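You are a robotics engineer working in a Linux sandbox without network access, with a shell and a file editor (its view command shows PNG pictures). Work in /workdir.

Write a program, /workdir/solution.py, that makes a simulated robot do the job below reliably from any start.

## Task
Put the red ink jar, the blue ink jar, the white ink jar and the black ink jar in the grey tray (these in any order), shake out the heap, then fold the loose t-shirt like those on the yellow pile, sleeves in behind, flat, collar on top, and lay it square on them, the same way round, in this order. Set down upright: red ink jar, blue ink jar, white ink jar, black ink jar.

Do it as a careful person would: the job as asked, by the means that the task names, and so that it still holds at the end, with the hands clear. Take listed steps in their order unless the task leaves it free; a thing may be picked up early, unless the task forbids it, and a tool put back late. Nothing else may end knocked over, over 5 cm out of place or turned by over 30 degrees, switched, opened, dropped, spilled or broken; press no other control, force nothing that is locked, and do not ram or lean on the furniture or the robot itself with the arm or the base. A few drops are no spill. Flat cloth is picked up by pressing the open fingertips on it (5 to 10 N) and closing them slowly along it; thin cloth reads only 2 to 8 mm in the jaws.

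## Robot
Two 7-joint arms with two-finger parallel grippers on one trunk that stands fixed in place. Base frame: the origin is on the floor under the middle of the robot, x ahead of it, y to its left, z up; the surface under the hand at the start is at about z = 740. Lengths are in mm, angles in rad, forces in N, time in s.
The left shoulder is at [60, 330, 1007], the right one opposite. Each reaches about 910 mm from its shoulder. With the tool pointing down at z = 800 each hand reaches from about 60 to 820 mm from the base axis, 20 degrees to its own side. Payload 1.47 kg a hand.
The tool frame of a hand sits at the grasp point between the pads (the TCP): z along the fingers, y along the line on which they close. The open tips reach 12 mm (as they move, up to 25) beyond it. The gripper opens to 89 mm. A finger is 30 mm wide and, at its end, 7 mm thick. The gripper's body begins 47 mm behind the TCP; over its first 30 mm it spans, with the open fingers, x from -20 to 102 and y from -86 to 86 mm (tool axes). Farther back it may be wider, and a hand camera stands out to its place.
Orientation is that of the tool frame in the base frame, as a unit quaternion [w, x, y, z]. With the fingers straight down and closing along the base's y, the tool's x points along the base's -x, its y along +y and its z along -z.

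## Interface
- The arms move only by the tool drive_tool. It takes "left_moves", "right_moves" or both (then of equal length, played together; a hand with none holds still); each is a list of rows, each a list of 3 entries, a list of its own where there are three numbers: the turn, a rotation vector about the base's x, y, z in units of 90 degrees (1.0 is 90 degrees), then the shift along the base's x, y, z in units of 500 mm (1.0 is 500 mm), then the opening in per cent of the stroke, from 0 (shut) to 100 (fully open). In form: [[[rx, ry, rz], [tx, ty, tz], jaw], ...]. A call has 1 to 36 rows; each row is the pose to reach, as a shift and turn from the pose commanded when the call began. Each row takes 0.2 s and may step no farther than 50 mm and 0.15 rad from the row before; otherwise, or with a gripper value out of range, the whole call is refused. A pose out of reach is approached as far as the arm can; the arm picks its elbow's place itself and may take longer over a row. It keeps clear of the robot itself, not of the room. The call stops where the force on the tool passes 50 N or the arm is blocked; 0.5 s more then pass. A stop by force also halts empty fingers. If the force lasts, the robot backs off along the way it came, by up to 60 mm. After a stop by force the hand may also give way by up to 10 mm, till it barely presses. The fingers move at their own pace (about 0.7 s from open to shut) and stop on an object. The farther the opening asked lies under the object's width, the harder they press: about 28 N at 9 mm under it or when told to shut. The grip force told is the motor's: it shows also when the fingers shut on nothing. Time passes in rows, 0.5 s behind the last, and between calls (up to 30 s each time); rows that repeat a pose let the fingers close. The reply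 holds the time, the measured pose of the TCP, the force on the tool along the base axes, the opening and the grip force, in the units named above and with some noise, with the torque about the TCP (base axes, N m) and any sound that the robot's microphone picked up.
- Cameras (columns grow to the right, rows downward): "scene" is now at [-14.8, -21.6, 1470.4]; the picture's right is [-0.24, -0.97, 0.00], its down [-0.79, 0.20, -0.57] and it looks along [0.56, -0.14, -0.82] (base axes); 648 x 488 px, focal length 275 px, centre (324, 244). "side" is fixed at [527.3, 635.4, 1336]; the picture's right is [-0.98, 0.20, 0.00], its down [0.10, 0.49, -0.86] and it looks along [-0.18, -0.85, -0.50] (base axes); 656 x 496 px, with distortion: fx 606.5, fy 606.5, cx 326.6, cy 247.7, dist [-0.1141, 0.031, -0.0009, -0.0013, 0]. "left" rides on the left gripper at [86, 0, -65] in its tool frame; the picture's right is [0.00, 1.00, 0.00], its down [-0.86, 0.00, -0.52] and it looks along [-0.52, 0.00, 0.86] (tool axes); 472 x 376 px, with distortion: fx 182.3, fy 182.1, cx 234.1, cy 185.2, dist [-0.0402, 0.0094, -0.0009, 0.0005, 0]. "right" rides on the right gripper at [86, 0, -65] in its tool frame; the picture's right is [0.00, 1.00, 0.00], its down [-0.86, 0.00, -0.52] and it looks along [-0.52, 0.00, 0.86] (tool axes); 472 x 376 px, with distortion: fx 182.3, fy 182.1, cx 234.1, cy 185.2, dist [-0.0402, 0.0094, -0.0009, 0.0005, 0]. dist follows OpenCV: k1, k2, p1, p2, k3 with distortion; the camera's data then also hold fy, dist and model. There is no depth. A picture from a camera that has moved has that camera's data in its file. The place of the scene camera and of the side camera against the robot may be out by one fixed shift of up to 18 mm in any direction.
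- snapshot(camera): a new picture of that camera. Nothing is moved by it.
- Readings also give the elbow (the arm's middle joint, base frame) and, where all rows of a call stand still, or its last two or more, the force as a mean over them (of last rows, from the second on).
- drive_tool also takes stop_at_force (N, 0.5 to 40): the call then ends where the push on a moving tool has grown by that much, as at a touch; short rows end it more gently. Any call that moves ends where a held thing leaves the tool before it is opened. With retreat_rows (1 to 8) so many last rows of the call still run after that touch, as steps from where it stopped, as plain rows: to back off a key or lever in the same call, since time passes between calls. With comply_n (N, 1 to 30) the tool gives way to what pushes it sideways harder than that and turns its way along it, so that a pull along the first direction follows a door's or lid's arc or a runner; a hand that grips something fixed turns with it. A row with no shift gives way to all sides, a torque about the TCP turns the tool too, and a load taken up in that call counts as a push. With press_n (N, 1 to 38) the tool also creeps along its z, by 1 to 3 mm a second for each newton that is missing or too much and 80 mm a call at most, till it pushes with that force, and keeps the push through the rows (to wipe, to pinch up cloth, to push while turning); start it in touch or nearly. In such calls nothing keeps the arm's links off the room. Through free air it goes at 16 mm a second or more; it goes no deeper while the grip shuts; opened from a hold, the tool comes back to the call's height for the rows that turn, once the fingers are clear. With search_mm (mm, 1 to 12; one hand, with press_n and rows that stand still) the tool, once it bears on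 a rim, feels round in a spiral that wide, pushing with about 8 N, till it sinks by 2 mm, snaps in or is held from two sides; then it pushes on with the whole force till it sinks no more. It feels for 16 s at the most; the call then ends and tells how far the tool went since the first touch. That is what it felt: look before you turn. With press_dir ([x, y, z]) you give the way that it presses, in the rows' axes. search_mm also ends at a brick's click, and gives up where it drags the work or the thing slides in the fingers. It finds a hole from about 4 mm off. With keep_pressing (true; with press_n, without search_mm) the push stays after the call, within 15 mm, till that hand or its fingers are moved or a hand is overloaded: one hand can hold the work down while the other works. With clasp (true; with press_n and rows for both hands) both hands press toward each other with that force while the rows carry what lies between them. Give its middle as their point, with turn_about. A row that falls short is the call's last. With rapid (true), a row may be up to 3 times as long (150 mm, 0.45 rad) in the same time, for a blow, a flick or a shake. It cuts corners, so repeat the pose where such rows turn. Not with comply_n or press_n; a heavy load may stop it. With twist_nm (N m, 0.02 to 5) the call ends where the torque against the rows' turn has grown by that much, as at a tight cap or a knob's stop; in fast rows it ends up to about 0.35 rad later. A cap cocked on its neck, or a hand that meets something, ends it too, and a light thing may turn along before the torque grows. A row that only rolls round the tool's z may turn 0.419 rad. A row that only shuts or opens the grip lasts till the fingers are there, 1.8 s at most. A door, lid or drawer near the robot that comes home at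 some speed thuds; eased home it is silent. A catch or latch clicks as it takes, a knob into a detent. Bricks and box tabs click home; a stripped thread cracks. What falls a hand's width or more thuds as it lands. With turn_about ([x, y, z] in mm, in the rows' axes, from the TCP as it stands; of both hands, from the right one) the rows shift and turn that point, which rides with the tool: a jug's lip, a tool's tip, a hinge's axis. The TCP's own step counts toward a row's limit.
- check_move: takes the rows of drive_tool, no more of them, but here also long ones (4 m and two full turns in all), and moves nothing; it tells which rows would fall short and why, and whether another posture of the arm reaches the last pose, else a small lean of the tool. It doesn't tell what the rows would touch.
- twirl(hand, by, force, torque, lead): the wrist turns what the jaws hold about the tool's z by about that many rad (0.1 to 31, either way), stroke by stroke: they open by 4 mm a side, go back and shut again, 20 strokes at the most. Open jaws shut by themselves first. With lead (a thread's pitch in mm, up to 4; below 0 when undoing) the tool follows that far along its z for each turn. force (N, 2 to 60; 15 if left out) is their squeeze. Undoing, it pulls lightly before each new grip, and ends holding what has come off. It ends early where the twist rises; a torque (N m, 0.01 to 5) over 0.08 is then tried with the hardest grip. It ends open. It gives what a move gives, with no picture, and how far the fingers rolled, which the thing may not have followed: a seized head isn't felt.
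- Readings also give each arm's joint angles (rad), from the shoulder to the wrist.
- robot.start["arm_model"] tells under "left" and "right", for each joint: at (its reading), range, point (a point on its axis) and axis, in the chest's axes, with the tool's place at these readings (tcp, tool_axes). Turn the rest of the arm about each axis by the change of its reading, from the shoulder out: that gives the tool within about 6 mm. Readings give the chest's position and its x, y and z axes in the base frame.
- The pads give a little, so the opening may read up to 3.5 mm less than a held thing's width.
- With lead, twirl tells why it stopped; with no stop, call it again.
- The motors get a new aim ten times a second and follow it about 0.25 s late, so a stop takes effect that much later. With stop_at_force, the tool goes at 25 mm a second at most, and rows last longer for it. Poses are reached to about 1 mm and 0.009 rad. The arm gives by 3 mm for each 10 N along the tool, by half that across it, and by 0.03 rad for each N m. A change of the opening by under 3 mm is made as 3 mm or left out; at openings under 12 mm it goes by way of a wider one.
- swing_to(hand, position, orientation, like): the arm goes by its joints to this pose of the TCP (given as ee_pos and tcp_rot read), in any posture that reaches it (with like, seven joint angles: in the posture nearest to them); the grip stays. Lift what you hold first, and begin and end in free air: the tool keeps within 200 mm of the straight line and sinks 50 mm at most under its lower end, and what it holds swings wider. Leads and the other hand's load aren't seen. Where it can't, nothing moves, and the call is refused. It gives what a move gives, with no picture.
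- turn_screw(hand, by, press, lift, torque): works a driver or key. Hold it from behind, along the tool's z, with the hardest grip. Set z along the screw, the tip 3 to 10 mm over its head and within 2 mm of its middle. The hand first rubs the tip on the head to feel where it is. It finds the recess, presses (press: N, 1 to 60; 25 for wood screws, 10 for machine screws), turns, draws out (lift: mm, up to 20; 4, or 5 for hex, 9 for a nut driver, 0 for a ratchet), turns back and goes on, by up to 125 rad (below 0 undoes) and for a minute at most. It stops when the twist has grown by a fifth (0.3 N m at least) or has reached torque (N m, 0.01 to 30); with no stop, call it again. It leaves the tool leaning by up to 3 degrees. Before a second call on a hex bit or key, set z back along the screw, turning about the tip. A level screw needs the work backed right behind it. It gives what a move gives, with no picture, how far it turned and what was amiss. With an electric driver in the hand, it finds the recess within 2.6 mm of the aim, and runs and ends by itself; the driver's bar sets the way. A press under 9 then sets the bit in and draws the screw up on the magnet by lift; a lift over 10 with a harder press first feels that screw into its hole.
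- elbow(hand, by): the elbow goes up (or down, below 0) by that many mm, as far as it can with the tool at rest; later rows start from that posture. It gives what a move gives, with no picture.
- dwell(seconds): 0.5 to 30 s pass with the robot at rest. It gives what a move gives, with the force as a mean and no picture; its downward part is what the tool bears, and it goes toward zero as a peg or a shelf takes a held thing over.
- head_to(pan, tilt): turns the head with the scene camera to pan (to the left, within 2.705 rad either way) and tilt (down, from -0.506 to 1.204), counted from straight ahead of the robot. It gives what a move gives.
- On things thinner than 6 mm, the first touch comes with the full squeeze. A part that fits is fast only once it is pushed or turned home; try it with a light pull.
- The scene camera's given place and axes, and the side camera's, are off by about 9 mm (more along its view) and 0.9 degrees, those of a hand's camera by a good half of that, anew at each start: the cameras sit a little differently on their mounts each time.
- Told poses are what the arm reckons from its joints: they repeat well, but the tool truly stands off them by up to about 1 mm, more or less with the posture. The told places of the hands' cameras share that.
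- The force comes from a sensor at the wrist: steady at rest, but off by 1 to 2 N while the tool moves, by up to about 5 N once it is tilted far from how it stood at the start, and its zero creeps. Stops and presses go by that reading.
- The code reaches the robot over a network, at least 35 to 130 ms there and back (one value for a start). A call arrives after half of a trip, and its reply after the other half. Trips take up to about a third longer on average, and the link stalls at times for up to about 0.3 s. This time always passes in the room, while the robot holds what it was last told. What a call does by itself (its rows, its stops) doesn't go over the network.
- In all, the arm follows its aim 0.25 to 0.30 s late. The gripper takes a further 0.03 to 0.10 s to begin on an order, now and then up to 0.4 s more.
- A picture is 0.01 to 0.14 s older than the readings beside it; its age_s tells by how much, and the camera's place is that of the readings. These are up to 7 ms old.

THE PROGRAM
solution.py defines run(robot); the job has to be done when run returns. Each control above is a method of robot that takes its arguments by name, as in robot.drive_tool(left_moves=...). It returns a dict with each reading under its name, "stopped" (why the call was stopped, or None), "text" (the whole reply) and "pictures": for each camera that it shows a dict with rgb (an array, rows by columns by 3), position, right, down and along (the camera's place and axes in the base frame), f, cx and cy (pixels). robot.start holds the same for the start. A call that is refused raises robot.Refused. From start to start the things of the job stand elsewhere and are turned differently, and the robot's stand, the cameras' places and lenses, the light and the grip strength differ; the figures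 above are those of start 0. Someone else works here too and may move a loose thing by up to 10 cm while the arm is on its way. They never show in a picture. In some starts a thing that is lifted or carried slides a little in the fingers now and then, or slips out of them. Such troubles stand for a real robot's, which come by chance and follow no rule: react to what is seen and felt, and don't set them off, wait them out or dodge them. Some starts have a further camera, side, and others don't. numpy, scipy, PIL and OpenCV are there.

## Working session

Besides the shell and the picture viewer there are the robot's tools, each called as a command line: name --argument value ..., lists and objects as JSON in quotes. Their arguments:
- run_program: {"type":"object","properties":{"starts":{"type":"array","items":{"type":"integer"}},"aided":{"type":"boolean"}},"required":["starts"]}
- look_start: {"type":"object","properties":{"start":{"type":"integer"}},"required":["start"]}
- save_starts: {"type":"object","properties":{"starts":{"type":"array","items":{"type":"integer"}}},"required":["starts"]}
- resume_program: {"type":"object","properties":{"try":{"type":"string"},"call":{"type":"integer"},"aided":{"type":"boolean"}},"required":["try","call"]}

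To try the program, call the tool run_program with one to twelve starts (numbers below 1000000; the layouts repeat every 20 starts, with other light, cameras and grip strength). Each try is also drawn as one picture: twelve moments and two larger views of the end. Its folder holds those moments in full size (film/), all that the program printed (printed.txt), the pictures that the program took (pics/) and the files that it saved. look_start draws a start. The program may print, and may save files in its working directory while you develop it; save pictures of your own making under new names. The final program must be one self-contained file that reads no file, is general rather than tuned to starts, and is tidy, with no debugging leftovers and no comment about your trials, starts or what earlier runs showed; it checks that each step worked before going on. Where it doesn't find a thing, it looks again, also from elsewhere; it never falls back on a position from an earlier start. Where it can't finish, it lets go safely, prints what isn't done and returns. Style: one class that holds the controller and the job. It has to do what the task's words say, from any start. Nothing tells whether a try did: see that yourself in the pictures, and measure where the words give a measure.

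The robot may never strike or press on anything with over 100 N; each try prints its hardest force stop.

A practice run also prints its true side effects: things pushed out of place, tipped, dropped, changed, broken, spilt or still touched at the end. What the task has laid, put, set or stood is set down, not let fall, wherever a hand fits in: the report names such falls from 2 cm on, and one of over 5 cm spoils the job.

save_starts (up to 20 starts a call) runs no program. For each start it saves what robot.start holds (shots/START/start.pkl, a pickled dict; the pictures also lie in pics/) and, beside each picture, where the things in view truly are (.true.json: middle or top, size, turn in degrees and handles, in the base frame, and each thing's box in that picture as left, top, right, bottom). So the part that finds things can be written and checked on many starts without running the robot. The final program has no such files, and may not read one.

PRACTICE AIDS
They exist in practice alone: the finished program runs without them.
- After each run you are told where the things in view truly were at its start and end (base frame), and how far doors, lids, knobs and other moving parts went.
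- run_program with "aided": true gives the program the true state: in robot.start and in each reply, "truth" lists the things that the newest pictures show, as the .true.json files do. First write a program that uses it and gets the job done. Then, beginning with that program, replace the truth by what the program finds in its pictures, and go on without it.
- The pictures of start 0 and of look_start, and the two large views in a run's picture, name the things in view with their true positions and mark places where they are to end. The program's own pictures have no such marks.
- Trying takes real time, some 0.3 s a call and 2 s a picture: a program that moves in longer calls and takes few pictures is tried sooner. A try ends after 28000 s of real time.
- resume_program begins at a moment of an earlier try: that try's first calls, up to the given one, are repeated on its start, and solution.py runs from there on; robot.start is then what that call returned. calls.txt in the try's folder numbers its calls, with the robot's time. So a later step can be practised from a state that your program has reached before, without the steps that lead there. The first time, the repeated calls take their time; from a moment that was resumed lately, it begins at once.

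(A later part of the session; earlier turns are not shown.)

```bash
cd /workdir; cat src/a_head.py src/c_jars.py dev/x.py
```

```text
"""Put four ink jars in the tray, shake out a t-shirt, fold it and lay it on the pile.

Lengths are in mm and angles in degrees, in the robot's base frame.  A pose is the
array [x, y, z, yaw, lean_x, lean_y, jaw]: the TCP, the turn about the vertical (at 180
the fingers close along y and the camera is on the far side), how far the fingers lean
from straight down toward +x and +y, and the opening.
"""
import cv2
import numpy as np
from scipy.optimize import least_squares
from scipy.spatial.transform import Rotation

STEPS = ("put the ink jars in the tray", "shake out the heap", "fold the t-shirt", "lay it square on the pile")

HANDS = ("left", "right")
SIDE = {"left": 1, "right": -1}
TABLE_GUESS = 740.0
JAW_OPEN = 89.0
FAST = 140.0
CLEAR = 135.0
PIXEL = 1.5
SHOULDER = (60.0, 330.0, 1007.0)
TIP_TO_WRIST = 272.0
WRIST_OFFSET = 76.0
REACH = 632.0

JAR_COLOURS = ("red", "blue", "white", "black")
JAR_RADIUS = 21.0
LID_HEIGHT = 60.0
TRAY_HALF = 75.0
TRAY_FLOOR = 13.0
TRAY_RIM = 34.0
SLOT_OFFSET = 35.0

HEM_WIDTH = 318.0
SHIRT_LENGTH = (414.0, 450.0)
SHOULDER_STATION = 375.0
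SLEEVE_SEAM = (178.0, 322.0)
BITE = 18.0
END_BITE = 38.0
HEM_INSET = 14.0
HANG_X = 520.0
STRETCH_HEIGHT = 280.0
SHAKE_HEIGHT = 430.0


class Job:
    """The controller of both arms, the perception and the steps of the job."""

    def __init__(self, robot):
        self.robot = robot
        self.state = dict(robot.start)
        self.aim = {hand: self.measured(hand, 0.0, JAW_OPEN) for hand in HANDS}
        self.table = dict.fromkeys(HANDS, TABLE_GUESS)
        self.mount = {hand: np.zeros(6) for hand in HANDS}
        self.grey = {}
        self.grip_yaw = dict.fromkeys(HANDS, 180.0)
        self.pile = None
        self.lane = None
        self.lane_edges = None
        self.tray_side = np.zeros((0, 2))
        self.done = 0

    # ------------------------------------------------------------------ geometry

    @staticmethod
    def unit(vector):
        return np.asarray(vector, float) / np.linalg.norm(vector)

    @staticmethod
    def heading(angle):
        return np.array([np.cos(np.radians(angle)), np.sin(np.radians(angle))])

    @staticmethod
    def bearing(vector):
        return np.degrees(np.arctan2(vector[1], vector[0]))

    @staticmethod
    def left_of(vector):
        return np.array([-vector[1], vector[0]])

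    @staticmethod
    def orientation(yaw, lean_x, lean_y):
        lean = Rotation.from_rotvec([lean_y, -lean_x, 0], degrees=True)
        return lean * Rotation.from_euler("yz", [180, yaw], degrees=True)

    @staticmethod
    def tip_length(jaw):
        """How far the fingertips reach beyond the TCP at an opening."""
        return np.interp(jaw, [0, 15, 30, 45, 60, 75, 89], [25.2, 25.7, 25.4, 24.1, 21.4, 17.6, 12.7])

    def yaw_along(self, direction, near):
        """The yaw nearest to `near` at which the fingers close along a direction."""
        return near + (self.bearing(direction) - near + 180) % 180 - 90

    @staticmethod
    def pose(x, y, z, yaw=180.0, lean=(0, 0), jaw=0.0):
        return np.array([x, y, z, yaw, *lean, jaw], float)

    def tips_at(self, hand, xy, height, yaw, lean=(0, 0), jaw=0.0):
        """The pose with the fingertips over xy and their lowest corner at a height over the table."""
        axes = self.orientation(yaw, *lean).as_matrix()
        reach = axes[:, 2] * self.tip_length(jaw)
        corner = abs(axes[2, 0]) * 13 + abs(axes[2, 1]) * (jaw / 2 + 5)
        return self.pose(*(xy - reach[:2]), self.table[hand] + height + corner - reach[2], yaw, lean, jaw)

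    def tips(self, hand):
        """Where a hand's fingertips are: their xy, and their lowest corner's height over the table."""
        aim = self.aim[hand]
        offset = aim[:3] - self.tips_at(hand, np.zeros(2), 0, aim[3], aim[4:6], aim[6])[:3]
        return offset[:2], offset[2]

    @staticmethod
    def shoulder(hand):
        return np.multiply(SHOULDER, [1, SIDE[hand], 1])

    def reaches(self, hand, xy, height, lean):
        """Whether an arm is long enough to put its fingertips at a place with a lean."""
        fingers = self.orientation(0, *lean).apply([0, 0, 1])
        wrist = np.array([*xy, self.table[hand] + height]) - TIP_TO_WRIST * fingers - self.shoulder(hand)
        return np.hypot(wrist @ fingers, np.linalg.norm(np.cross(wrist, fingers)) - WRIST_OFFSET) < REACH

    def reach_lean(self, hand, xy, height=0.0, lean=(0, 0), line=None, most=50):
        """A lean, added to as far as the arm needs it to reach a place: along a line, or away from the shoulder."""
        offset = xy - self.shoulder(hand)[:2]
        line = self.unit(offset) if line is None else line * np.sign(line @ offset)
        leans = [lean + line * more for more in range(most + 1)]
        return next((each for each in leans if self.reaches(hand, xy, height, each)), leans[-1])

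    def reaching(self, hand, xy, height, yaw, lean=(0, 0), jaw=0.0):
        """The pose with the fingertips at a place, leaning more if the arm needs it."""
        return self.tips_at(hand, xy, height, yaw, self.reach_lean(hand, xy, height, lean), jaw)

    def shifted(self, hand, dx=0.0, dy=0.0, dz=0.0, jaw=None):
        pose = self.aim[hand] + [dx, dy, dz, 0, 0, 0, 0]
        if jaw is not None:
            pose[6] = jaw
        return pose

    # -------------------------------------------------------------------- motion

    def measured(self, hand, near_yaw, jaw):
        w, x, y, z = self.state[f"{hand}_tcp_rot"]
        turn = Rotation.from_quat([x, y, z, w])
        fingers = turn.apply([0, 0, 1])
        level = max(np.hypot(*fingers[:2]), 1e-9)
        lean = fingers[:2] / level * np.degrees(np.arctan2(level, -fingers[2]))
        yaw = -(self.orientation(0, *lean).inv() * turn).as_rotvec(degrees=True)[2]
        return self.pose(*self.state[f"{hand}_ee_pos"], near_yaw + (yaw - near_yaw + 180) % 360 - 180, lean, jaw)

    def move(self, paths, step=45.0, **options):
        """Drive the hands together through their lists of poses; True if they got to the end."""
        rapid = step > 50
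        turn_step = 22.0 if rapid else 7.5
        tracks = {hand: [self.aim[hand]] for hand in paths}
        for goals in zip(*paths.values()):
            legs = {hand: goal - tracks[hand][-1] for hand, goal in zip(paths, goals)}
            rows = max(max(np.linalg.norm(leg[:3]) / step, np.linalg.norm(leg[3:6]) / turn_step)
                       for leg in legs.values())
            rows = max(1, int(np.ceil(rows - 1e-6)))
            for hand, leg in legs.items():
                tracks[hand] += list(tracks[hand][-1] + np.outer(np.arange(1, rows + 1) / rows, leg))
        if rapid:
            options["rapid"] = True
        length = len(next(iter(tracks.values())))
        return all(self.play({hand: track[first:first + 36] for hand, track in tracks.items()}, options)
                   for first in range(1, length, 36))

    def play(self, tracks, options):
        moves = {}
        for hand, track in tracks.items():
            undo = self.orientation(*self.aim[hand][3:6]).inv()
            moves[f"{hand}_moves"] = [[((self.orientation(*pose[3:6]) * undo).as_rotvec() / (np.pi / 2)).tolist(),
                                       ((pose[:3] - self.aim[hand][:3]) / 500).tolist(),
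                                       float(np.clip(100 * pose[6] / JAW_OPEN, 0, 100))] for pose in track]
        self.state.update(self.robot.drive_tool(**moves, **options))
        now = {hand: self.measured(hand, (self.aim[hand][3] + track[-1][3]) / 2, track[-1][6])
               for hand, track in tracks.items()}
        arrived = not self.state["stopped"] and all(
            np.linalg.norm(now[hand][:3] - track[-1][:3]) < 13 and np.linalg.norm(now[hand][3:6] - track[-1][3:6]) < 6
            for hand, track in tracks.items())
        for hand, track in tracks.items():
            self.aim[hand] = track[-1].copy() if arrived else now[hand]
        return arrived

    def opening(self, hand):
        return self.state[f"{hand}_opening"]

    def raise_elbows(self):
        """Bring an elbow that has wandered to a side back up, where it is clear of the wall and the other arm."""
        for hand in HANDS:
            aside = self.left_of(self.unit(self.aim[hand][:2] - self.shoulder(hand)[:2]))
            if abs((self.state[f"{hand}_elbow"] - self.shoulder(hand))[:2] @ aside) > 60:
                self.state.update(self.robot.elbow(hand=hand, by=200))

    def rest_pose(self, hand):
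        return self.pose(470, 45 + SIDE[hand] * 295, self.table[hand] + 260, jaw=self.aim[hand][6])

    def raised(self, hand, height):
        """The pose that has a hand's fingertips straight above where they are, at least at a height."""
        (xy, now), aim = self.tips(hand), self.aim[hand]
        return self.reaching(hand, xy, max(height, now), aim[3], aim[4:6], aim[6])

    def posture(self, hand, goal):
        """Joint angles for a pose.  The upper arm points at a far hand; for a near hand, which puts the elbow
        behind the shoulder, it stays straight ahead, so that the elbow does not swing out to the wall."""
        model = self.robot.start["arm_model"][hand]
        offset = goal[:2] - self.shoulder(hand)[:2]
        turn = -SIDE[hand] * np.radians(self.bearing(offset))
        first = np.interp(np.linalg.norm(offset), [400, 520], [min(turn, 0.08), turn])

        def misfit(angles):
            arm, shift = Rotation.identity(), np.array(self.state["chest position"], float)
            for axis, point, change in zip(model["axis"], model["point"], np.r_[first, angles] - model["at"]):
                joint = Rotation.from_rotvec(self.unit(axis) * change)
                arm, shift = arm * joint, shift + arm.apply(point - joint.apply(point))
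            tool = arm * Rotation.from_matrix(np.transpose(model["tool_axes"]))
            return np.r_[(shift + arm.apply(model["tcp"]) - goal[:3]) / 300,
                         (tool * self.orientation(*goal[3:6]).inv()).as_rotvec()]

        guess = [0, turn - first, 2, 0, 1.2, turn + SIDE[hand] * np.radians(goal[3] - 180)]
        return [float(angle) for angle in (first, *least_squares(misfit, guess).x)]

    def swing(self, hand, goal):
        """Take an arm by its joints to a pose."""
        quaternion = np.roll(self.orientation(*goal[3:6]).as_quat(), 1)
        try:
            self.state.update(self.robot.swing_to(hand=hand, position=goal[:3].tolist(),
                                                  orientation=quaternion.tolist(), like=self.posture(hand, goal)))
        except self.robot.Refused:
            return
        now = self.measured(hand, goal[3], self.aim[hand][6])
        self.aim[hand] = np.r_[goal[:6], now[6]] if np.linalg.norm(now[:6] - goal[:6]) < 3 else now

    def travel(self, **goals):
        """Take the hands up clear of the things on the table, and then to their goals or else to rest."""
        goals = {hand: goals.get(hand, self.rest_pose(hand)) for hand in sorted(HANDS, key=lambda hand: hand in goals)}
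        if min(self.tips(hand)[1] for hand in HANDS) < CLEAR - 10:
            self.move({hand: [self.raised(hand, CLEAR)] for hand in HANDS}, FAST)
        for hand, goal in goals.items():
            above = goal + [0, 0, max(0, self.table[hand] + CLEAR + 25 - goal[2]), 0, 0, 0, 0]
            if np.linalg.norm(above[:6] - self.aim[hand][:6]) > 5:
                self.swing(hand, above)
        return self.move({hand: [goal, goal] for hand, goal in goals.items()})

    def touch(self, hand, xy, expected):
        """Feel with the shut fingers for a surface at about a height over the table; its z, or None."""
        if not self.travel(**{hand: self.tips_at(hand, xy, max(expected + 60, 100), 180)}):
            return None
        self.move({hand: [self.tips_at(hand, xy, expected + 22, 180)]}, 20)
        touched = not self.move({hand: [self.shifted(hand, dz=-45)]}, 2, stop_at_force=3)
        z = self.aim[hand][2] - self.tip_length(0) + 0.1 * self.state[f"{hand}_ft_force"][2]
        self.move({hand: [self.shifted(hand, dz=40)]})
        return z if touched else None

    # ---------------------------------------------------------------------- jars

    def find_lids(self, picture, centre, half):
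        """The places of the jars' lids in a picture, by colour: discs that stand out on nearly all sides."""
        rgb, valid, xy = self.top_view(picture, self.table["right"] + LID_HEIGHT - 1, centre, half)
        masks = self.colour_masks(rgb)
        logs = np.log(rgb + 0.12)
        contrasts = {"red": logs[..., 0] - logs[..., 1], "blue": logs[..., 2] - logs[..., 0],
                     "white": logs.min(-1), "black": -logs.max(-1)}
        cells = np.stack(np.meshgrid(*[np.arange(-22, 23) * PIXEL] * 2))
        depth = JAR_RADIUS - np.hypot(*cells)
        sectors = []
        for sector in range(8):
            edge = ((self.bearing(cells) - 45 * sector) % 360 < 45) * depth * np.exp(-depth ** 2 / 24)
            sectors.append(np.where(edge > 0, edge / edge[edge > 0].sum(), -edge / edge[edge < 0].sum()))
        core = self.disc(JAR_RADIUS - 5).astype(np.float32)
        lids = {}
        for colour in JAR_COLOURS:
            sides = np.sort([cv2.filter2D(contrasts[colour], -1, kernel) for kernel in sectors], 0)
            filled = cv2.filter2D((masks[colour] & valid).astype(np.float32), -1, core / core.sum(),
                                  borderType=cv2.BORDER_CONSTANT) > 0.85
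            score = sides[1:5].mean(0) * filled
            if score.max() > 0.33:
                peak = score > 0.9 * score.max()
                peak &= np.linalg.norm(xy - xy.reshape(-1, 2)[score.argmax()], axis=-1) < 8
                lids[colour] = xy[peak].mean(0)
        return lids

    def lid_marks(self, picture, centre):
        lids = self.find_lids(picture, centre, 150)
        return [lids["red"], lids["blue"]] if "red" in lids and "blue" in lids else None

    def find_tray(self, picture, centre, half):
        """The middle and the turn of the tray: a square rim that is darker than what lies round it."""
        rgb, valid, xy = self.top_view(picture, self.table["right"] + TRAY_RIM, centre, half)
        light = np.clip(rgb.max(-1), 0.5, 0.85)
        cells = np.stack(np.meshgrid(*[np.arange(-76, 77) * PIXEL] * 2), -1)
        seen = cv2.erode(valid.astype(np.uint8), self.disc(TRAY_HALF + 10), borderValue=0) > 0

        def match(angle):
            sides = []
            for quarter in range(4):
                outward = self.heading(angle + 90 * quarter)
                depth = cells @ outward - TRAY_HALF
                kernel = (np.abs(cells @ self.left_of(outward)) < TRAY_HALF - 12) * depth * np.exp(-depth ** 2 / 18)
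                sides.append(cv2.filter2D(light, -1, (2 * kernel / np.abs(kernel).sum()).astype(np.float32)))
            score = (np.min(sides, 0) + np.mean(sides, 0)) * (seen & (np.min(sides, 0) > 0.04)) / 2
            best = np.unravel_index(score.argmax(), score.shape)
            return score[best], angle, best

        rough = max(map(match, range(-45, 45, 6)))[1]
        score, angle, best = max(map(match, (rough - 2, rough, rough + 2)))
        if score < 0.09:
            return None
        corners = [xy[best] + 2 ** 0.5 * self.heading(angle + 45 + 90 * quarter) * TRAY_HALF for quarter in range(4)]
        return {"centre": xy[best], "angle": angle, "corners": np.array(corners)}

    @staticmethod
    def in_tray(tray, xy):
        return cv2.pointPolygonTest(np.float32(tray["corners"]), xy.tolist(), False) > 0

    def survey_jars(self, around, wanted):
        """Look down on the tray and the jars, from further places while the tray or a wanted jar is not seen.
        A black lid does not stand out from the tray's floor, so it counts only outside the tray."""
        lids, tray = {}, None
        for offset in ((0, 0), (-80, 50), (80, 30), (-20, 170), (150, 200), (0, 400)):
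            spot = around + offset
            picture = self.look_from("right", self.viewpoint("right", spot + [45, 0], 360, lean=(14, 0)))
            lids = {**self.find_lids(picture, spot, 260), **lids}
            tray = tray or self.find_tray(picture, spot, 260)
            if tray and "black" in lids and self.in_tray(tray, lids["black"]):
                del lids["black"]
            if tray and all(colour in lids for colour in wanted):
                break
        return lids, tray

    def grasp_yaw(self, neighbours):
        """The yaw at which the open fingers keep farthest from neighbours, given as offsets from the jar."""
        def room(yaw):
            across, closing = self.heading(yaw), self.heading(yaw + 90)
            gaps = [np.hypot(max(abs(offset @ across) - 15, 0), max(abs(offset @ closing) - 48, 0)) - JAR_RADIUS
                    for offset in neighbours]
            return min(gaps + [22]) - 0.01 * abs(yaw - 180)
        return max(range(120, 251, 5), key=room)

    def holds_jar(self):
        return abs(self.opening("right") - 2 * JAR_RADIUS) < 5

    def take_jar(self, colour, xy, yaw):
        """Look at a jar from right above it and grip it by its lid; returns its place, or None."""
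        hand = "right"
        for height in (135, 230):
            picture = self.look_from(hand, self.viewpoint(hand, xy, LID_HEIGHT + height, yaw))
            seen = self.find_lids(picture, xy, 70).get(colour)
            if seen is not None:
                break
        if seen is None or np.linalg.norm(seen - xy) > 20:
            return None
        over, near, down = (self.tips_at(hand, seen, height, yaw, jaw=68)
                            for height in (LID_HEIGHT + 35, LID_HEIGHT + 10, TRAY_RIM + 4))
        if self.move({hand: [over, near]}) and self.move({hand: [down]}, 5, stop_at_force=5):
            self.move({hand: [self.shifted(hand, jaw=0)]})
            if self.holds_jar():
                return seen
            self.move({hand: [self.shifted(hand, jaw=68)]})
        return None

    def carry_jar(self, xy, slot, others):
        """Carry the jar low to a slot of the tray, or back if it is held up, and set it down by touch;
        True if it got there."""
        hand, way = "right", slot - xy
        in_the_way = any(np.linalg.norm(xy + way * np.clip((place - xy) @ way / (way @ way), 0, 1) - place) < 50
                         for place in others)
        lift = LID_HEIGHT + 2 if in_the_way else TRAY_RIM - 1
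        lowest = self.aim[hand][2] - 14
        start, up, over, end = (self.shifted(hand, *way * part, dz)
                                for part, dz in ((0, 14), (0, lift), (1, lift), (1, 14)))
        carried = self.move({hand: [up, over, end]}, 35)
        if not carried and self.holds_jar():
            self.move({hand: [self.shifted(hand, dz=up[2] - self.aim[hand][2]), up, start]}, 35)
        if self.holds_jar():
            self.move({hand: [self.shifted(hand, dz=lowest - self.aim[hand][2])]}, 3, stop_at_force=3)
        carried = carried and self.holds_jar()
        self.move({hand: [self.shifted(hand, jaw=58)]})
        return carried

    def jar_stands_at(self, xy):
        """Whether the fingers feel the lid of an upright jar in the tray at a place."""
        top = self.touch("right", xy, LID_HEIGHT - 10)
        return top is not None and abs(top - self.table["right"] - LID_HEIGHT - 4) < 4

    def put_jars_in_tray(self):
        """Stand each jar in a corner of the tray, the nearest jar first and the farthest corners first."""
        around, placed, calibrated = np.array([490.0, -250.0]), {}, False
        tries = dict.fromkeys(JAR_COLOURS, 0)
        for _ in range(14):
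            lids, tray = self.survey_jars(around, [colour for colour in JAR_COLOURS if colour not in placed])
            if tray is None:
                return False
            around = (tray["centre"] + np.mean([tray["centre"], *lids.values()], 0)) / 2
            if not calibrated and not placed and "red" in lids and "blue" in lids:
                centre = (lids["red"] + lids["blue"]) / 2
                calibrated = self.calibrate("right", centre, self.table["right"] + LID_HEIGHT - 1,
                                            lambda picture: self.lid_marks(picture, centre))
                self.tray_side = np.array([xy + [0, 2 * JAR_RADIUS] for xy in lids.values()])
                continue
            places = {**{colour: tray["centre"] + offset for colour, offset in placed.items()}, **lids}
            slots = tray["centre"] + (tray["corners"] - tray["centre"]) * SLOT_OFFSET / TRAY_HALF
            placed = {colour: xy - tray["centre"] for colour, xy in places.items()
                      if np.linalg.norm(slots - xy, axis=1).min() < 14}
            waiting = [colour for colour in places if colour not in placed]
            if not waiting:
                self.tray_side = np.vstack([self.tray_side, tray["corners"]])
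                return len(placed) == len(JAR_COLOURS)
            colour = min(waiting, key=lambda name: (tries[name] // 2, np.linalg.norm(places[name] - tray["centre"])))
            tries[colour] += 1
            xy = places.pop(colour)
            free = [slot for slot in slots if all(np.linalg.norm(slot - place) > 50 for place in places.values())]
            if not free:
                return False
            onward = self.unit(tray["centre"] - np.mean([lids[name] for name in waiting], 0) + 1e-3)
            last_row = max(slot @ onward for slot in free) - SLOT_OFFSET
            slot = min((slot for slot in free if slot @ onward > last_row), key=lambda slot: np.linalg.norm(slot - xy))
            yaw = self.grasp_yaw([place - end for place in places.values() for end in (xy, slot)])
            xy = self.take_jar(colour, xy, yaw)
            if xy is not None and self.carry_jar(xy, slot, places.values()) and self.jar_stands_at(slot):
                placed[colour] = slot - tray["centre"]
        return False


    # ------------------------------------------------------------------- the job

    def put_on_pile(self, packet):
        """Lay the folded shirt on the pile, where that is now; True if it lies there neatly."""
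        for _ in range(3):
            self.pile.update(self.folded_shirt(self.pile["centre"], self.pile["top"] - 8) or {})
            if self.lay_on_pile(packet):
                return self.lies_on_pile()
            packet = self.look_at_packet(packet["ahead"])
            if packet is None:
                break
        return False

    def work(self):
        """Take the steps in their order and tick them off; stop at one that cannot be done."""
        self.state.update(self.robot.head_to(pan=0.1, tilt=0.85))
        if not (self.feel_table() and self.put_jars_in_tray()):
            return
        self.done = 1
        self.log('table', True, self.table); self.log('jars', True, self.mount['right'].round(2))
        if not self.measure_pile():
            return
        self.find_lane()
        self.log('pile', True, self.mount['left'].round(2), self.brief(self.pile), self.tr('folded yellow t-shirt')); self.log('lane', self.lane, self.lane_edges)
        self.tidy_shirt()

    def tidy_shirt(self):
        """Shake the shirt out, fold it and lay it on the pile; begin afresh where the result is not neat."""
        for goes_left in (3, 2, 1, 0):
            opened = self.shake_out()
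            self.log('flat', opened and self.brief(opened[1]), self.tr())
            self.done = 2 if opened else 1
            if not opened:
                return
            packet = self.fold(*opened)
            if packet:
                self.done = 4 if self.put_on_pile(packet) else 3
                self.log('DONE', self.done == 4)
                if self.done == 4 or not goes_left:
                    return
                self.take_off_pile()

    def run(self):
        try:
            self.work()
            self.travel()
        except Exception as error:
            print(f"Stopped by {error!r}")
            self.log('ERROR', __import__('traceback').format_exc())
            self.let_go_safely()
        finally:
            if self.done < len(STEPS):
                print("Not done: " + "; ".join(STEPS[self.done:]))

    def let_go_safely(self):
        """Set down whatever the hands hold and take them clear."""
        if self.lane is not None:
            self.set_down()
        elif self.holds_jar():
            self.move({"right": [self.shifted("right", dz=-LID_HEIGHT - 10)]}, 3, stop_at_force=3)
            self.move({"right": [self.shifted("right", jaw=58)]})
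        self.travel()
```

```bash
cd /workdir; cat src/b_vision.py src/d_pile.py
```

```text
    # -------------------------------------------------------------------- vision

    def snapshot(self, camera):
        reply = self.robot.snapshot(camera=camera)
        self.state.update(reply)
        picture = dict(reply["pictures"][camera], mount=self.mount.get(camera, np.zeros(6)))
        picture["free"] = np.ones(picture["rgb"].shape[:2], np.uint8)
        if camera in HANDS:
            self.mask_gripper(picture, camera)
        picture["grey"] = self.table_grey(picture, camera)
        return picture

    def mask_gripper(self, picture, hand):
        """Mark the pixels that the hand's own fingers and body may cover."""
        gap = self.opening(hand) / 2
        tip = self.tip_length(2 * gap) + 6
        parts = [[(x, side * y, z) for x in (-18, 18)
                  for y, z in ((gap - 5, tip), (gap + 13, tip), (gap - 5, -30), (gap + 24, -30))] for side in (1, -1)]
        parts.append([(x, y, z) for x in (-20, 24) for y in (-90, 90) for z in (-30, -50)])
        pose = self.measured(hand, 0, 0)
        for part in parts:
            pixels = self.project(picture, pose[:3] + self.orientation(*pose[3:6]).apply(part))
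            cv2.fillConvexPoly(picture["free"], cv2.convexHull(pixels.astype(np.int32)), 0)

    def viewpoint(self, hand, xy, height, yaw=180.0, lean=(0, 0)):
        """The pose that has a hand's camera over xy at a height over the table."""
        offset = self.orientation(yaw, *lean).apply([86, 0, -65])
        return self.pose(*(np.array([*xy, self.table[hand] + height]) - offset), yaw, lean, JAW_OPEN)

    def look_from(self, hand, pose):
        """Take a picture from a pose, with the other hand out of the way."""
        self.travel(**{hand: pose})
        return self.snapshot(hand)

    @staticmethod
    def camera_frame(picture):
        """A camera's place and axes (as rows), with the correction of its mount."""
        axes = np.array([picture["right"], picture["down"], picture["along"]], float)
        shift, turn = picture["mount"][:3], picture["mount"][3:]
        return picture["position"] + shift @ axes, Rotation.from_rotvec(turn, degrees=True).as_matrix() @ axes

    def project(self, picture, points):
        place, axes = self.camera_frame(picture)
        local = (points - place) @ axes.T
        depth = np.maximum(local[..., 2], 1e-3)
        x, y = np.clip(local[..., 0] / depth, -3, 3), np.clip(local[..., 1] / depth, -3, 3)
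        k1, k2, p1, p2, k3 = picture.get("dist", np.zeros(5))
        r2 = x * x + y * y
        gain = 1 + r2 * (k1 + r2 * (k2 + r2 * k3))
        x, y = x * gain + 2 * p1 * x * y + p2 * (r2 + 2 * x * x), y * gain + p1 * (r2 + 2 * y * y) + 2 * p2 * x * y
        return np.stack([picture["f"] * x + picture["cx"], picture.get("fy", picture["f"]) * y + picture["cy"]], -1)

    def sample(self, picture, xy, z):
        """A picture's colours at a grid of places on a level plane, and where it shows them."""
        pixels = self.project(picture, np.dstack([xy, np.full(xy.shape[:2], z)])).astype(np.float32)
        rgb = cv2.remap(np.asarray(picture["rgb"], np.float32), pixels, None, cv2.INTER_LINEAR,
                        borderMode=cv2.BORDER_REPLICATE)
        return rgb, cv2.remap(picture["free"], pixels, None, cv2.INTER_NEAREST) > 0

    def table_grey(self, picture, camera):
        """The colour in which a camera shows the bare table, from its last picture that had much of it."""
        grid = np.stack(np.meshgrid(np.arange(330, 800, 5.0), np.arange(-420, 500, 5.0)), -1)
        rgb, valid = self.sample(picture, grid, TABLE_GUESS)
        greyish = valid & (np.ptp(rgb, axis=-1) < 0.33 * rgb.max(-1)) & (rgb.max(-1) > 50)
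        if greyish.mean() > 0.15:
            self.grey[camera] = np.median(rgb[greyish], 0)
        return self.grey.get(camera, np.full(3, 120, np.float32))

    def top_view(self, picture, z, centre, half):
        """Resample a picture on a level plane.  Returns the colours, scaled so that the table's grey is 1,
        where they are valid, and the base xy of each cell; columns run along x and rows along y."""
        ticks = np.arange(-half, half + PIXEL / 2, PIXEL)
        xy = np.stack(np.meshgrid(centre[0] + ticks, centre[1] + ticks), -1)
        rgb, valid = self.sample(picture, xy, z)
        return cv2.GaussianBlur(rgb, (0, 0), 0.8) / picture["grey"], valid, xy

    @staticmethod
    def disc(radius):
        size = 2 * int(round(radius / PIXEL)) + 1
        return cv2.getStructuringElement(cv2.MORPH_ELLIPSE, (size, size))

    @staticmethod
    def colour_masks(rgb):
        """Where a top view is yellow, red, blue, white or black."""
        red, green, blue = np.moveaxis(rgb, -1, 0)
        high, low = rgb.max(-1), rgb.min(-1)
        return {
            "yellow": (green - blue > 0.41 * green + 0.03) & (green > 0.58 * red) & (red > 0.95 * green),
            "red": (red > 1.7 * green + 0.06) & (red > 1.5 * blue + 0.06),
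            "blue": (blue > 1.25 * red + 0.04) & (blue > 1.06 * green),
            "white": (low > 1.25) & (high - low < 0.25 * high),
            "grey": (0.75 < low) & (high < 1.25) & (high - low < 0.15),
            "black": (0.2 < high) & (high < 0.68) & (high - low < 0.35 * high + 0.03),
        }

    def cloth_pieces(self, picture, z, centre, half, leave_out=None):
        """The pieces of yellow cloth in a picture, largest first, each with its outline and its print."""
        rgb, valid, xy = self.top_view(picture, z, centre, half)
        masks = self.colour_masks(rgb)
        cloth = (masks["yellow"] & valid).astype(np.uint8)
        if leave_out is not None:
            cv2.fillConvexPoly(cloth, np.round((leave_out - xy[0, 0]) / PIXEL).astype(np.int32), 0)
        cloth = cv2.morphologyEx(cloth, cv2.MORPH_OPEN, self.disc(4))
        hulls = np.zeros_like(cloth)
        for contour in cv2.findContours(cloth, cv2.RETR_EXTERNAL, cv2.CHAIN_APPROX_SIMPLE)[0]:
            cv2.fillConvexPoly(hulls, cv2.convexHull(contour), 1)
        printed = (masks["white"] | masks["red"] | masks["blue"]) & valid & (hulls > 0)
        cloth = cv2.morphologyEx(cloth | printed, cv2.MORPH_CLOSE, self.disc(3))
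        pieces = []
        for contour in cv2.findContours(cloth, cv2.RETR_EXTERNAL, cv2.CHAIN_APPROX_NONE)[0]:
            area = cv2.contourArea(contour, oriented=True) * PIXEL ** 2
            if abs(area) < 8000:
                continue
            inside = cv2.drawContours(np.zeros_like(cloth), [contour], 0, 1, cv2.FILLED) > 0
            cells = contour[::1 if area > 0 else -1, 0]
            piece = {"outline": xy[cells[:, 1], cells[:, 0]], "area": abs(area), "centre": xy[inside].mean(0),
                     "cut": not valid[cv2.dilate(inside.astype(np.uint8), self.disc(3)) > 0].all(),
                     "print": xy[inside & printed], "shade": (np.log(rgb[..., :2].sum(-1) + 0.1), xy[0, 0])}
            for colour in ("red", "blue"):
                piece[colour] = xy[inside & masks[colour]]
            pieces.append(piece)
        return sorted(pieces, key=lambda piece: -piece["area"])

    def calibrate(self, hand, centre, z, find_marks):
        """Correct a hand camera's mount from several views of two marks that lie at a known height near a place."""
        self.mount[hand] = np.zeros(6)
        pictures, pixels, points = [], [], None
        for yaw, offset, height, lean in ((90, (-60, -50), 200, (0, -12)), (135, (130, -40), 270, (0, 0)),
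                                          (180, (-40, 110), 230, (22, 0)), (225, (150, 20), 280, (0, 0)),
                                          (270, (-40, 100), 210, (0, -5))):
            pose = self.viewpoint(hand, centre + offset, z - self.table[hand] + height, yaw, lean)
            picture = self.look_from(hand, pose)
            marks = find_marks(picture)
            if marks is not None:
                points = np.c_[marks, [z, z]]
                pictures.append(picture)
                pixels.append(self.project(picture, points))
        if len(pictures) < 4:
            return False

        def misfit(values):
            mount, marks = values[:6], np.c_[values[6:10].reshape(2, 2), [values[10]] * 2]
            errors = [self.project(dict(picture, mount=mount), marks) - seen for picture, seen in zip(pictures, pixels)]
            return np.r_[np.ravel(errors) / 0.4, mount / [4, 4, 4, 0.4, 0.4, 0.4], (values[10] - z) / 2]

        fit = least_squares(misfit, np.r_[np.zeros(6), points[:, :2].ravel(), z])
        self.log('  calib', hand, len(pictures), round(z, 1), fit.x.round(2), np.abs(fit.fun).max().round(2))
        if np.abs(fit.fun).max() > 6:
            return False
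        self.mount[hand] = fit.x[:6]
        return True

    def feel_table(self):
        """Touch a bare place of the table to learn its height as each arm reckons it."""
        for spot in ((520, 60), (620, 0), (450, 150)):
            picture = self.look_from("left", self.viewpoint("left", spot, 500, lean=(11, 0)))
            rgb, valid, xy = self.top_view(picture, TABLE_GUESS, spot, 400)
            bare = (self.colour_masks(rgb)["grey"] & valid).astype(np.uint8)
            room = cv2.distanceTransform(cv2.morphologyEx(bare, cv2.MORPH_CLOSE, self.disc(3)), cv2.DIST_L2, 5) * PIXEL
            for hand in HANDS:
                room *= np.linalg.norm(xy - self.shoulder(hand)[:2], axis=-1) < 680
            if room.max() > 35:
                heights = {hand: self.touch(hand, xy.reshape(-1, 2)[room.argmax()], 0) for hand in HANDS}
                if all(heights.values()) and np.ptp(list(heights.values())) < 3:
                    self.table = heights
                    return True
        return False

    @staticmethod
    def profile(outline, origin, along, across, first, last):
        """For stations every 5 mm along an axis: the station and the outline's least and greatest offset."""
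        stations, offsets = (outline - origin) @ along, (outline - origin) @ across
        rows = []
        for station in np.arange(first, last + 1, 5.0):
            near = offsets[np.abs(stations - station) < 1.5]
            if len(near):
                rows.append([station, near.min(), near.max()])
        return np.array(rows).reshape(-1, 3).T

    @staticmethod
    def fit_line(stations, offsets):
        """Slope and intercept of a line, little swayed by outliers."""
        fit = least_squares(lambda line: line[0] * stations + line[1] - offsets, [0, np.median(offsets)],
                            loss="cauchy", f_scale=2.0)
        return fit.x

    # ---------------------------------------------------------------------- pile

    @staticmethod
    def shows_print(piece):
        return min(len(piece["red"]), len(piece["blue"])) * PIXEL ** 2 > 30

    def find_pile(self):
        """The rough place of the pile: the piece of cloth that shows the most of a print."""
        for spot in ((520, 330), (520, 120), (680, 400), (420, 500)):
            picture = self.look_from("left", self.viewpoint("left", np.add(spot, [60, 0]), 420, lean=(10, 0)))
            pieces = [piece for piece in self.cloth_pieces(picture, self.table["left"] + 35, spot, 400)
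                      if self.shows_print(piece) and not piece["cut"]]
            if pieces:
                return max(pieces, key=lambda piece: len(piece["print"]))["centre"]
        return None

    def find_sails(self, picture, centre, z):
        pieces = [piece for piece in self.cloth_pieces(picture, z, centre, 170) if self.shows_print(piece)]
        return [pieces[0][colour].mean(0) for colour in ("red", "blue")] if pieces else None

    def rectangle(self, piece, ahead):
        """The rectangle of a folded shirt whose collar lies roughly toward `ahead`."""
        outline, centre = piece["outline"], piece["centre"]
        stations, right, left = self.profile(outline, centre, ahead, self.left_of(ahead), -75, 65)
        across, near, _ = self.profile(outline, centre, self.left_of(ahead), ahead, -60, 60)
        slope = np.mean([self.fit_line(stations, right)[0], self.fit_line(stations, left)[0],
                         -self.fit_line(across, near)[0]])
        ahead = self.unit(ahead + slope * self.left_of(ahead))
        aside = self.left_of(ahead)
        _, right, left = np.median(self.profile(outline, centre, ahead, aside, -75, 65), 1)
        _, near, far = self.profile(outline, centre, aside, ahead, -70, 70)
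        near, far = np.median(near), np.percentile(far, 85)
        return {"centre": centre + aside * (left + right) / 2 + ahead * (near + far) / 2, "ahead": ahead,
                "width": left - right, "length": far - near}

    def folded_shirt(self, centre, z):
        """Look straight down on a folded shirt that shows its print, and measure it."""
        for offset in ((25, 0), (-20, 40), (70, -40)):
            picture = self.look_from("left", self.viewpoint("left", centre + offset, 330, lean=(12, 0)))
            pieces = [piece for piece in self.cloth_pieces(picture, z, centre, 250)
                      if self.shows_print(piece) and not piece["cut"]]
            if pieces:
                piece = min(pieces, key=lambda piece: np.linalg.norm(piece["centre"] - centre))
                ahead = self.heading(self.bearing(piece["red"].mean(0) - piece["blue"].mean(0)) - 90)
                return dict(piece, **self.rectangle(piece, self.rectangle(piece, ahead)["ahead"]))
        return None

    def measure_pile(self):
        """Feel the pile's height, correct the left camera on its print, and measure it."""
        for _ in range(3):
            centre = self.find_pile()
            if centre is None:
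                return False
            top = self.touch("left", centre, 45)
            if top and self.calibrate("left", centre, top, lambda picture: self.find_sails(picture, centre, top)):
                self.pile = self.folded_shirt(centre, top - 8)
            if self.pile:
                self.pile["top"] = top
                return True
        return False

    def find_lane(self):
        """The free strip of table between the tray and the pile, as the y of its edges and of its middle line."""
        self.lane_edges = (self.tray_side[self.tray_side[:, 0] < 520, 1].max(), self.pile_footprint(0)[:, 1].min())
        self.lane = max(np.mean(self.lane_edges), 48)

    def pile_footprint(self, margin):
        ahead = self.pile["ahead"] * (self.pile["length"] / 2 + margin)
        aside = self.left_of(self.pile["ahead"]) * (self.pile["width"] / 2 + margin)
        return self.pile["centre"] + np.array([ahead + aside, ahead - aside, -ahead - aside, aside - ahead])
```

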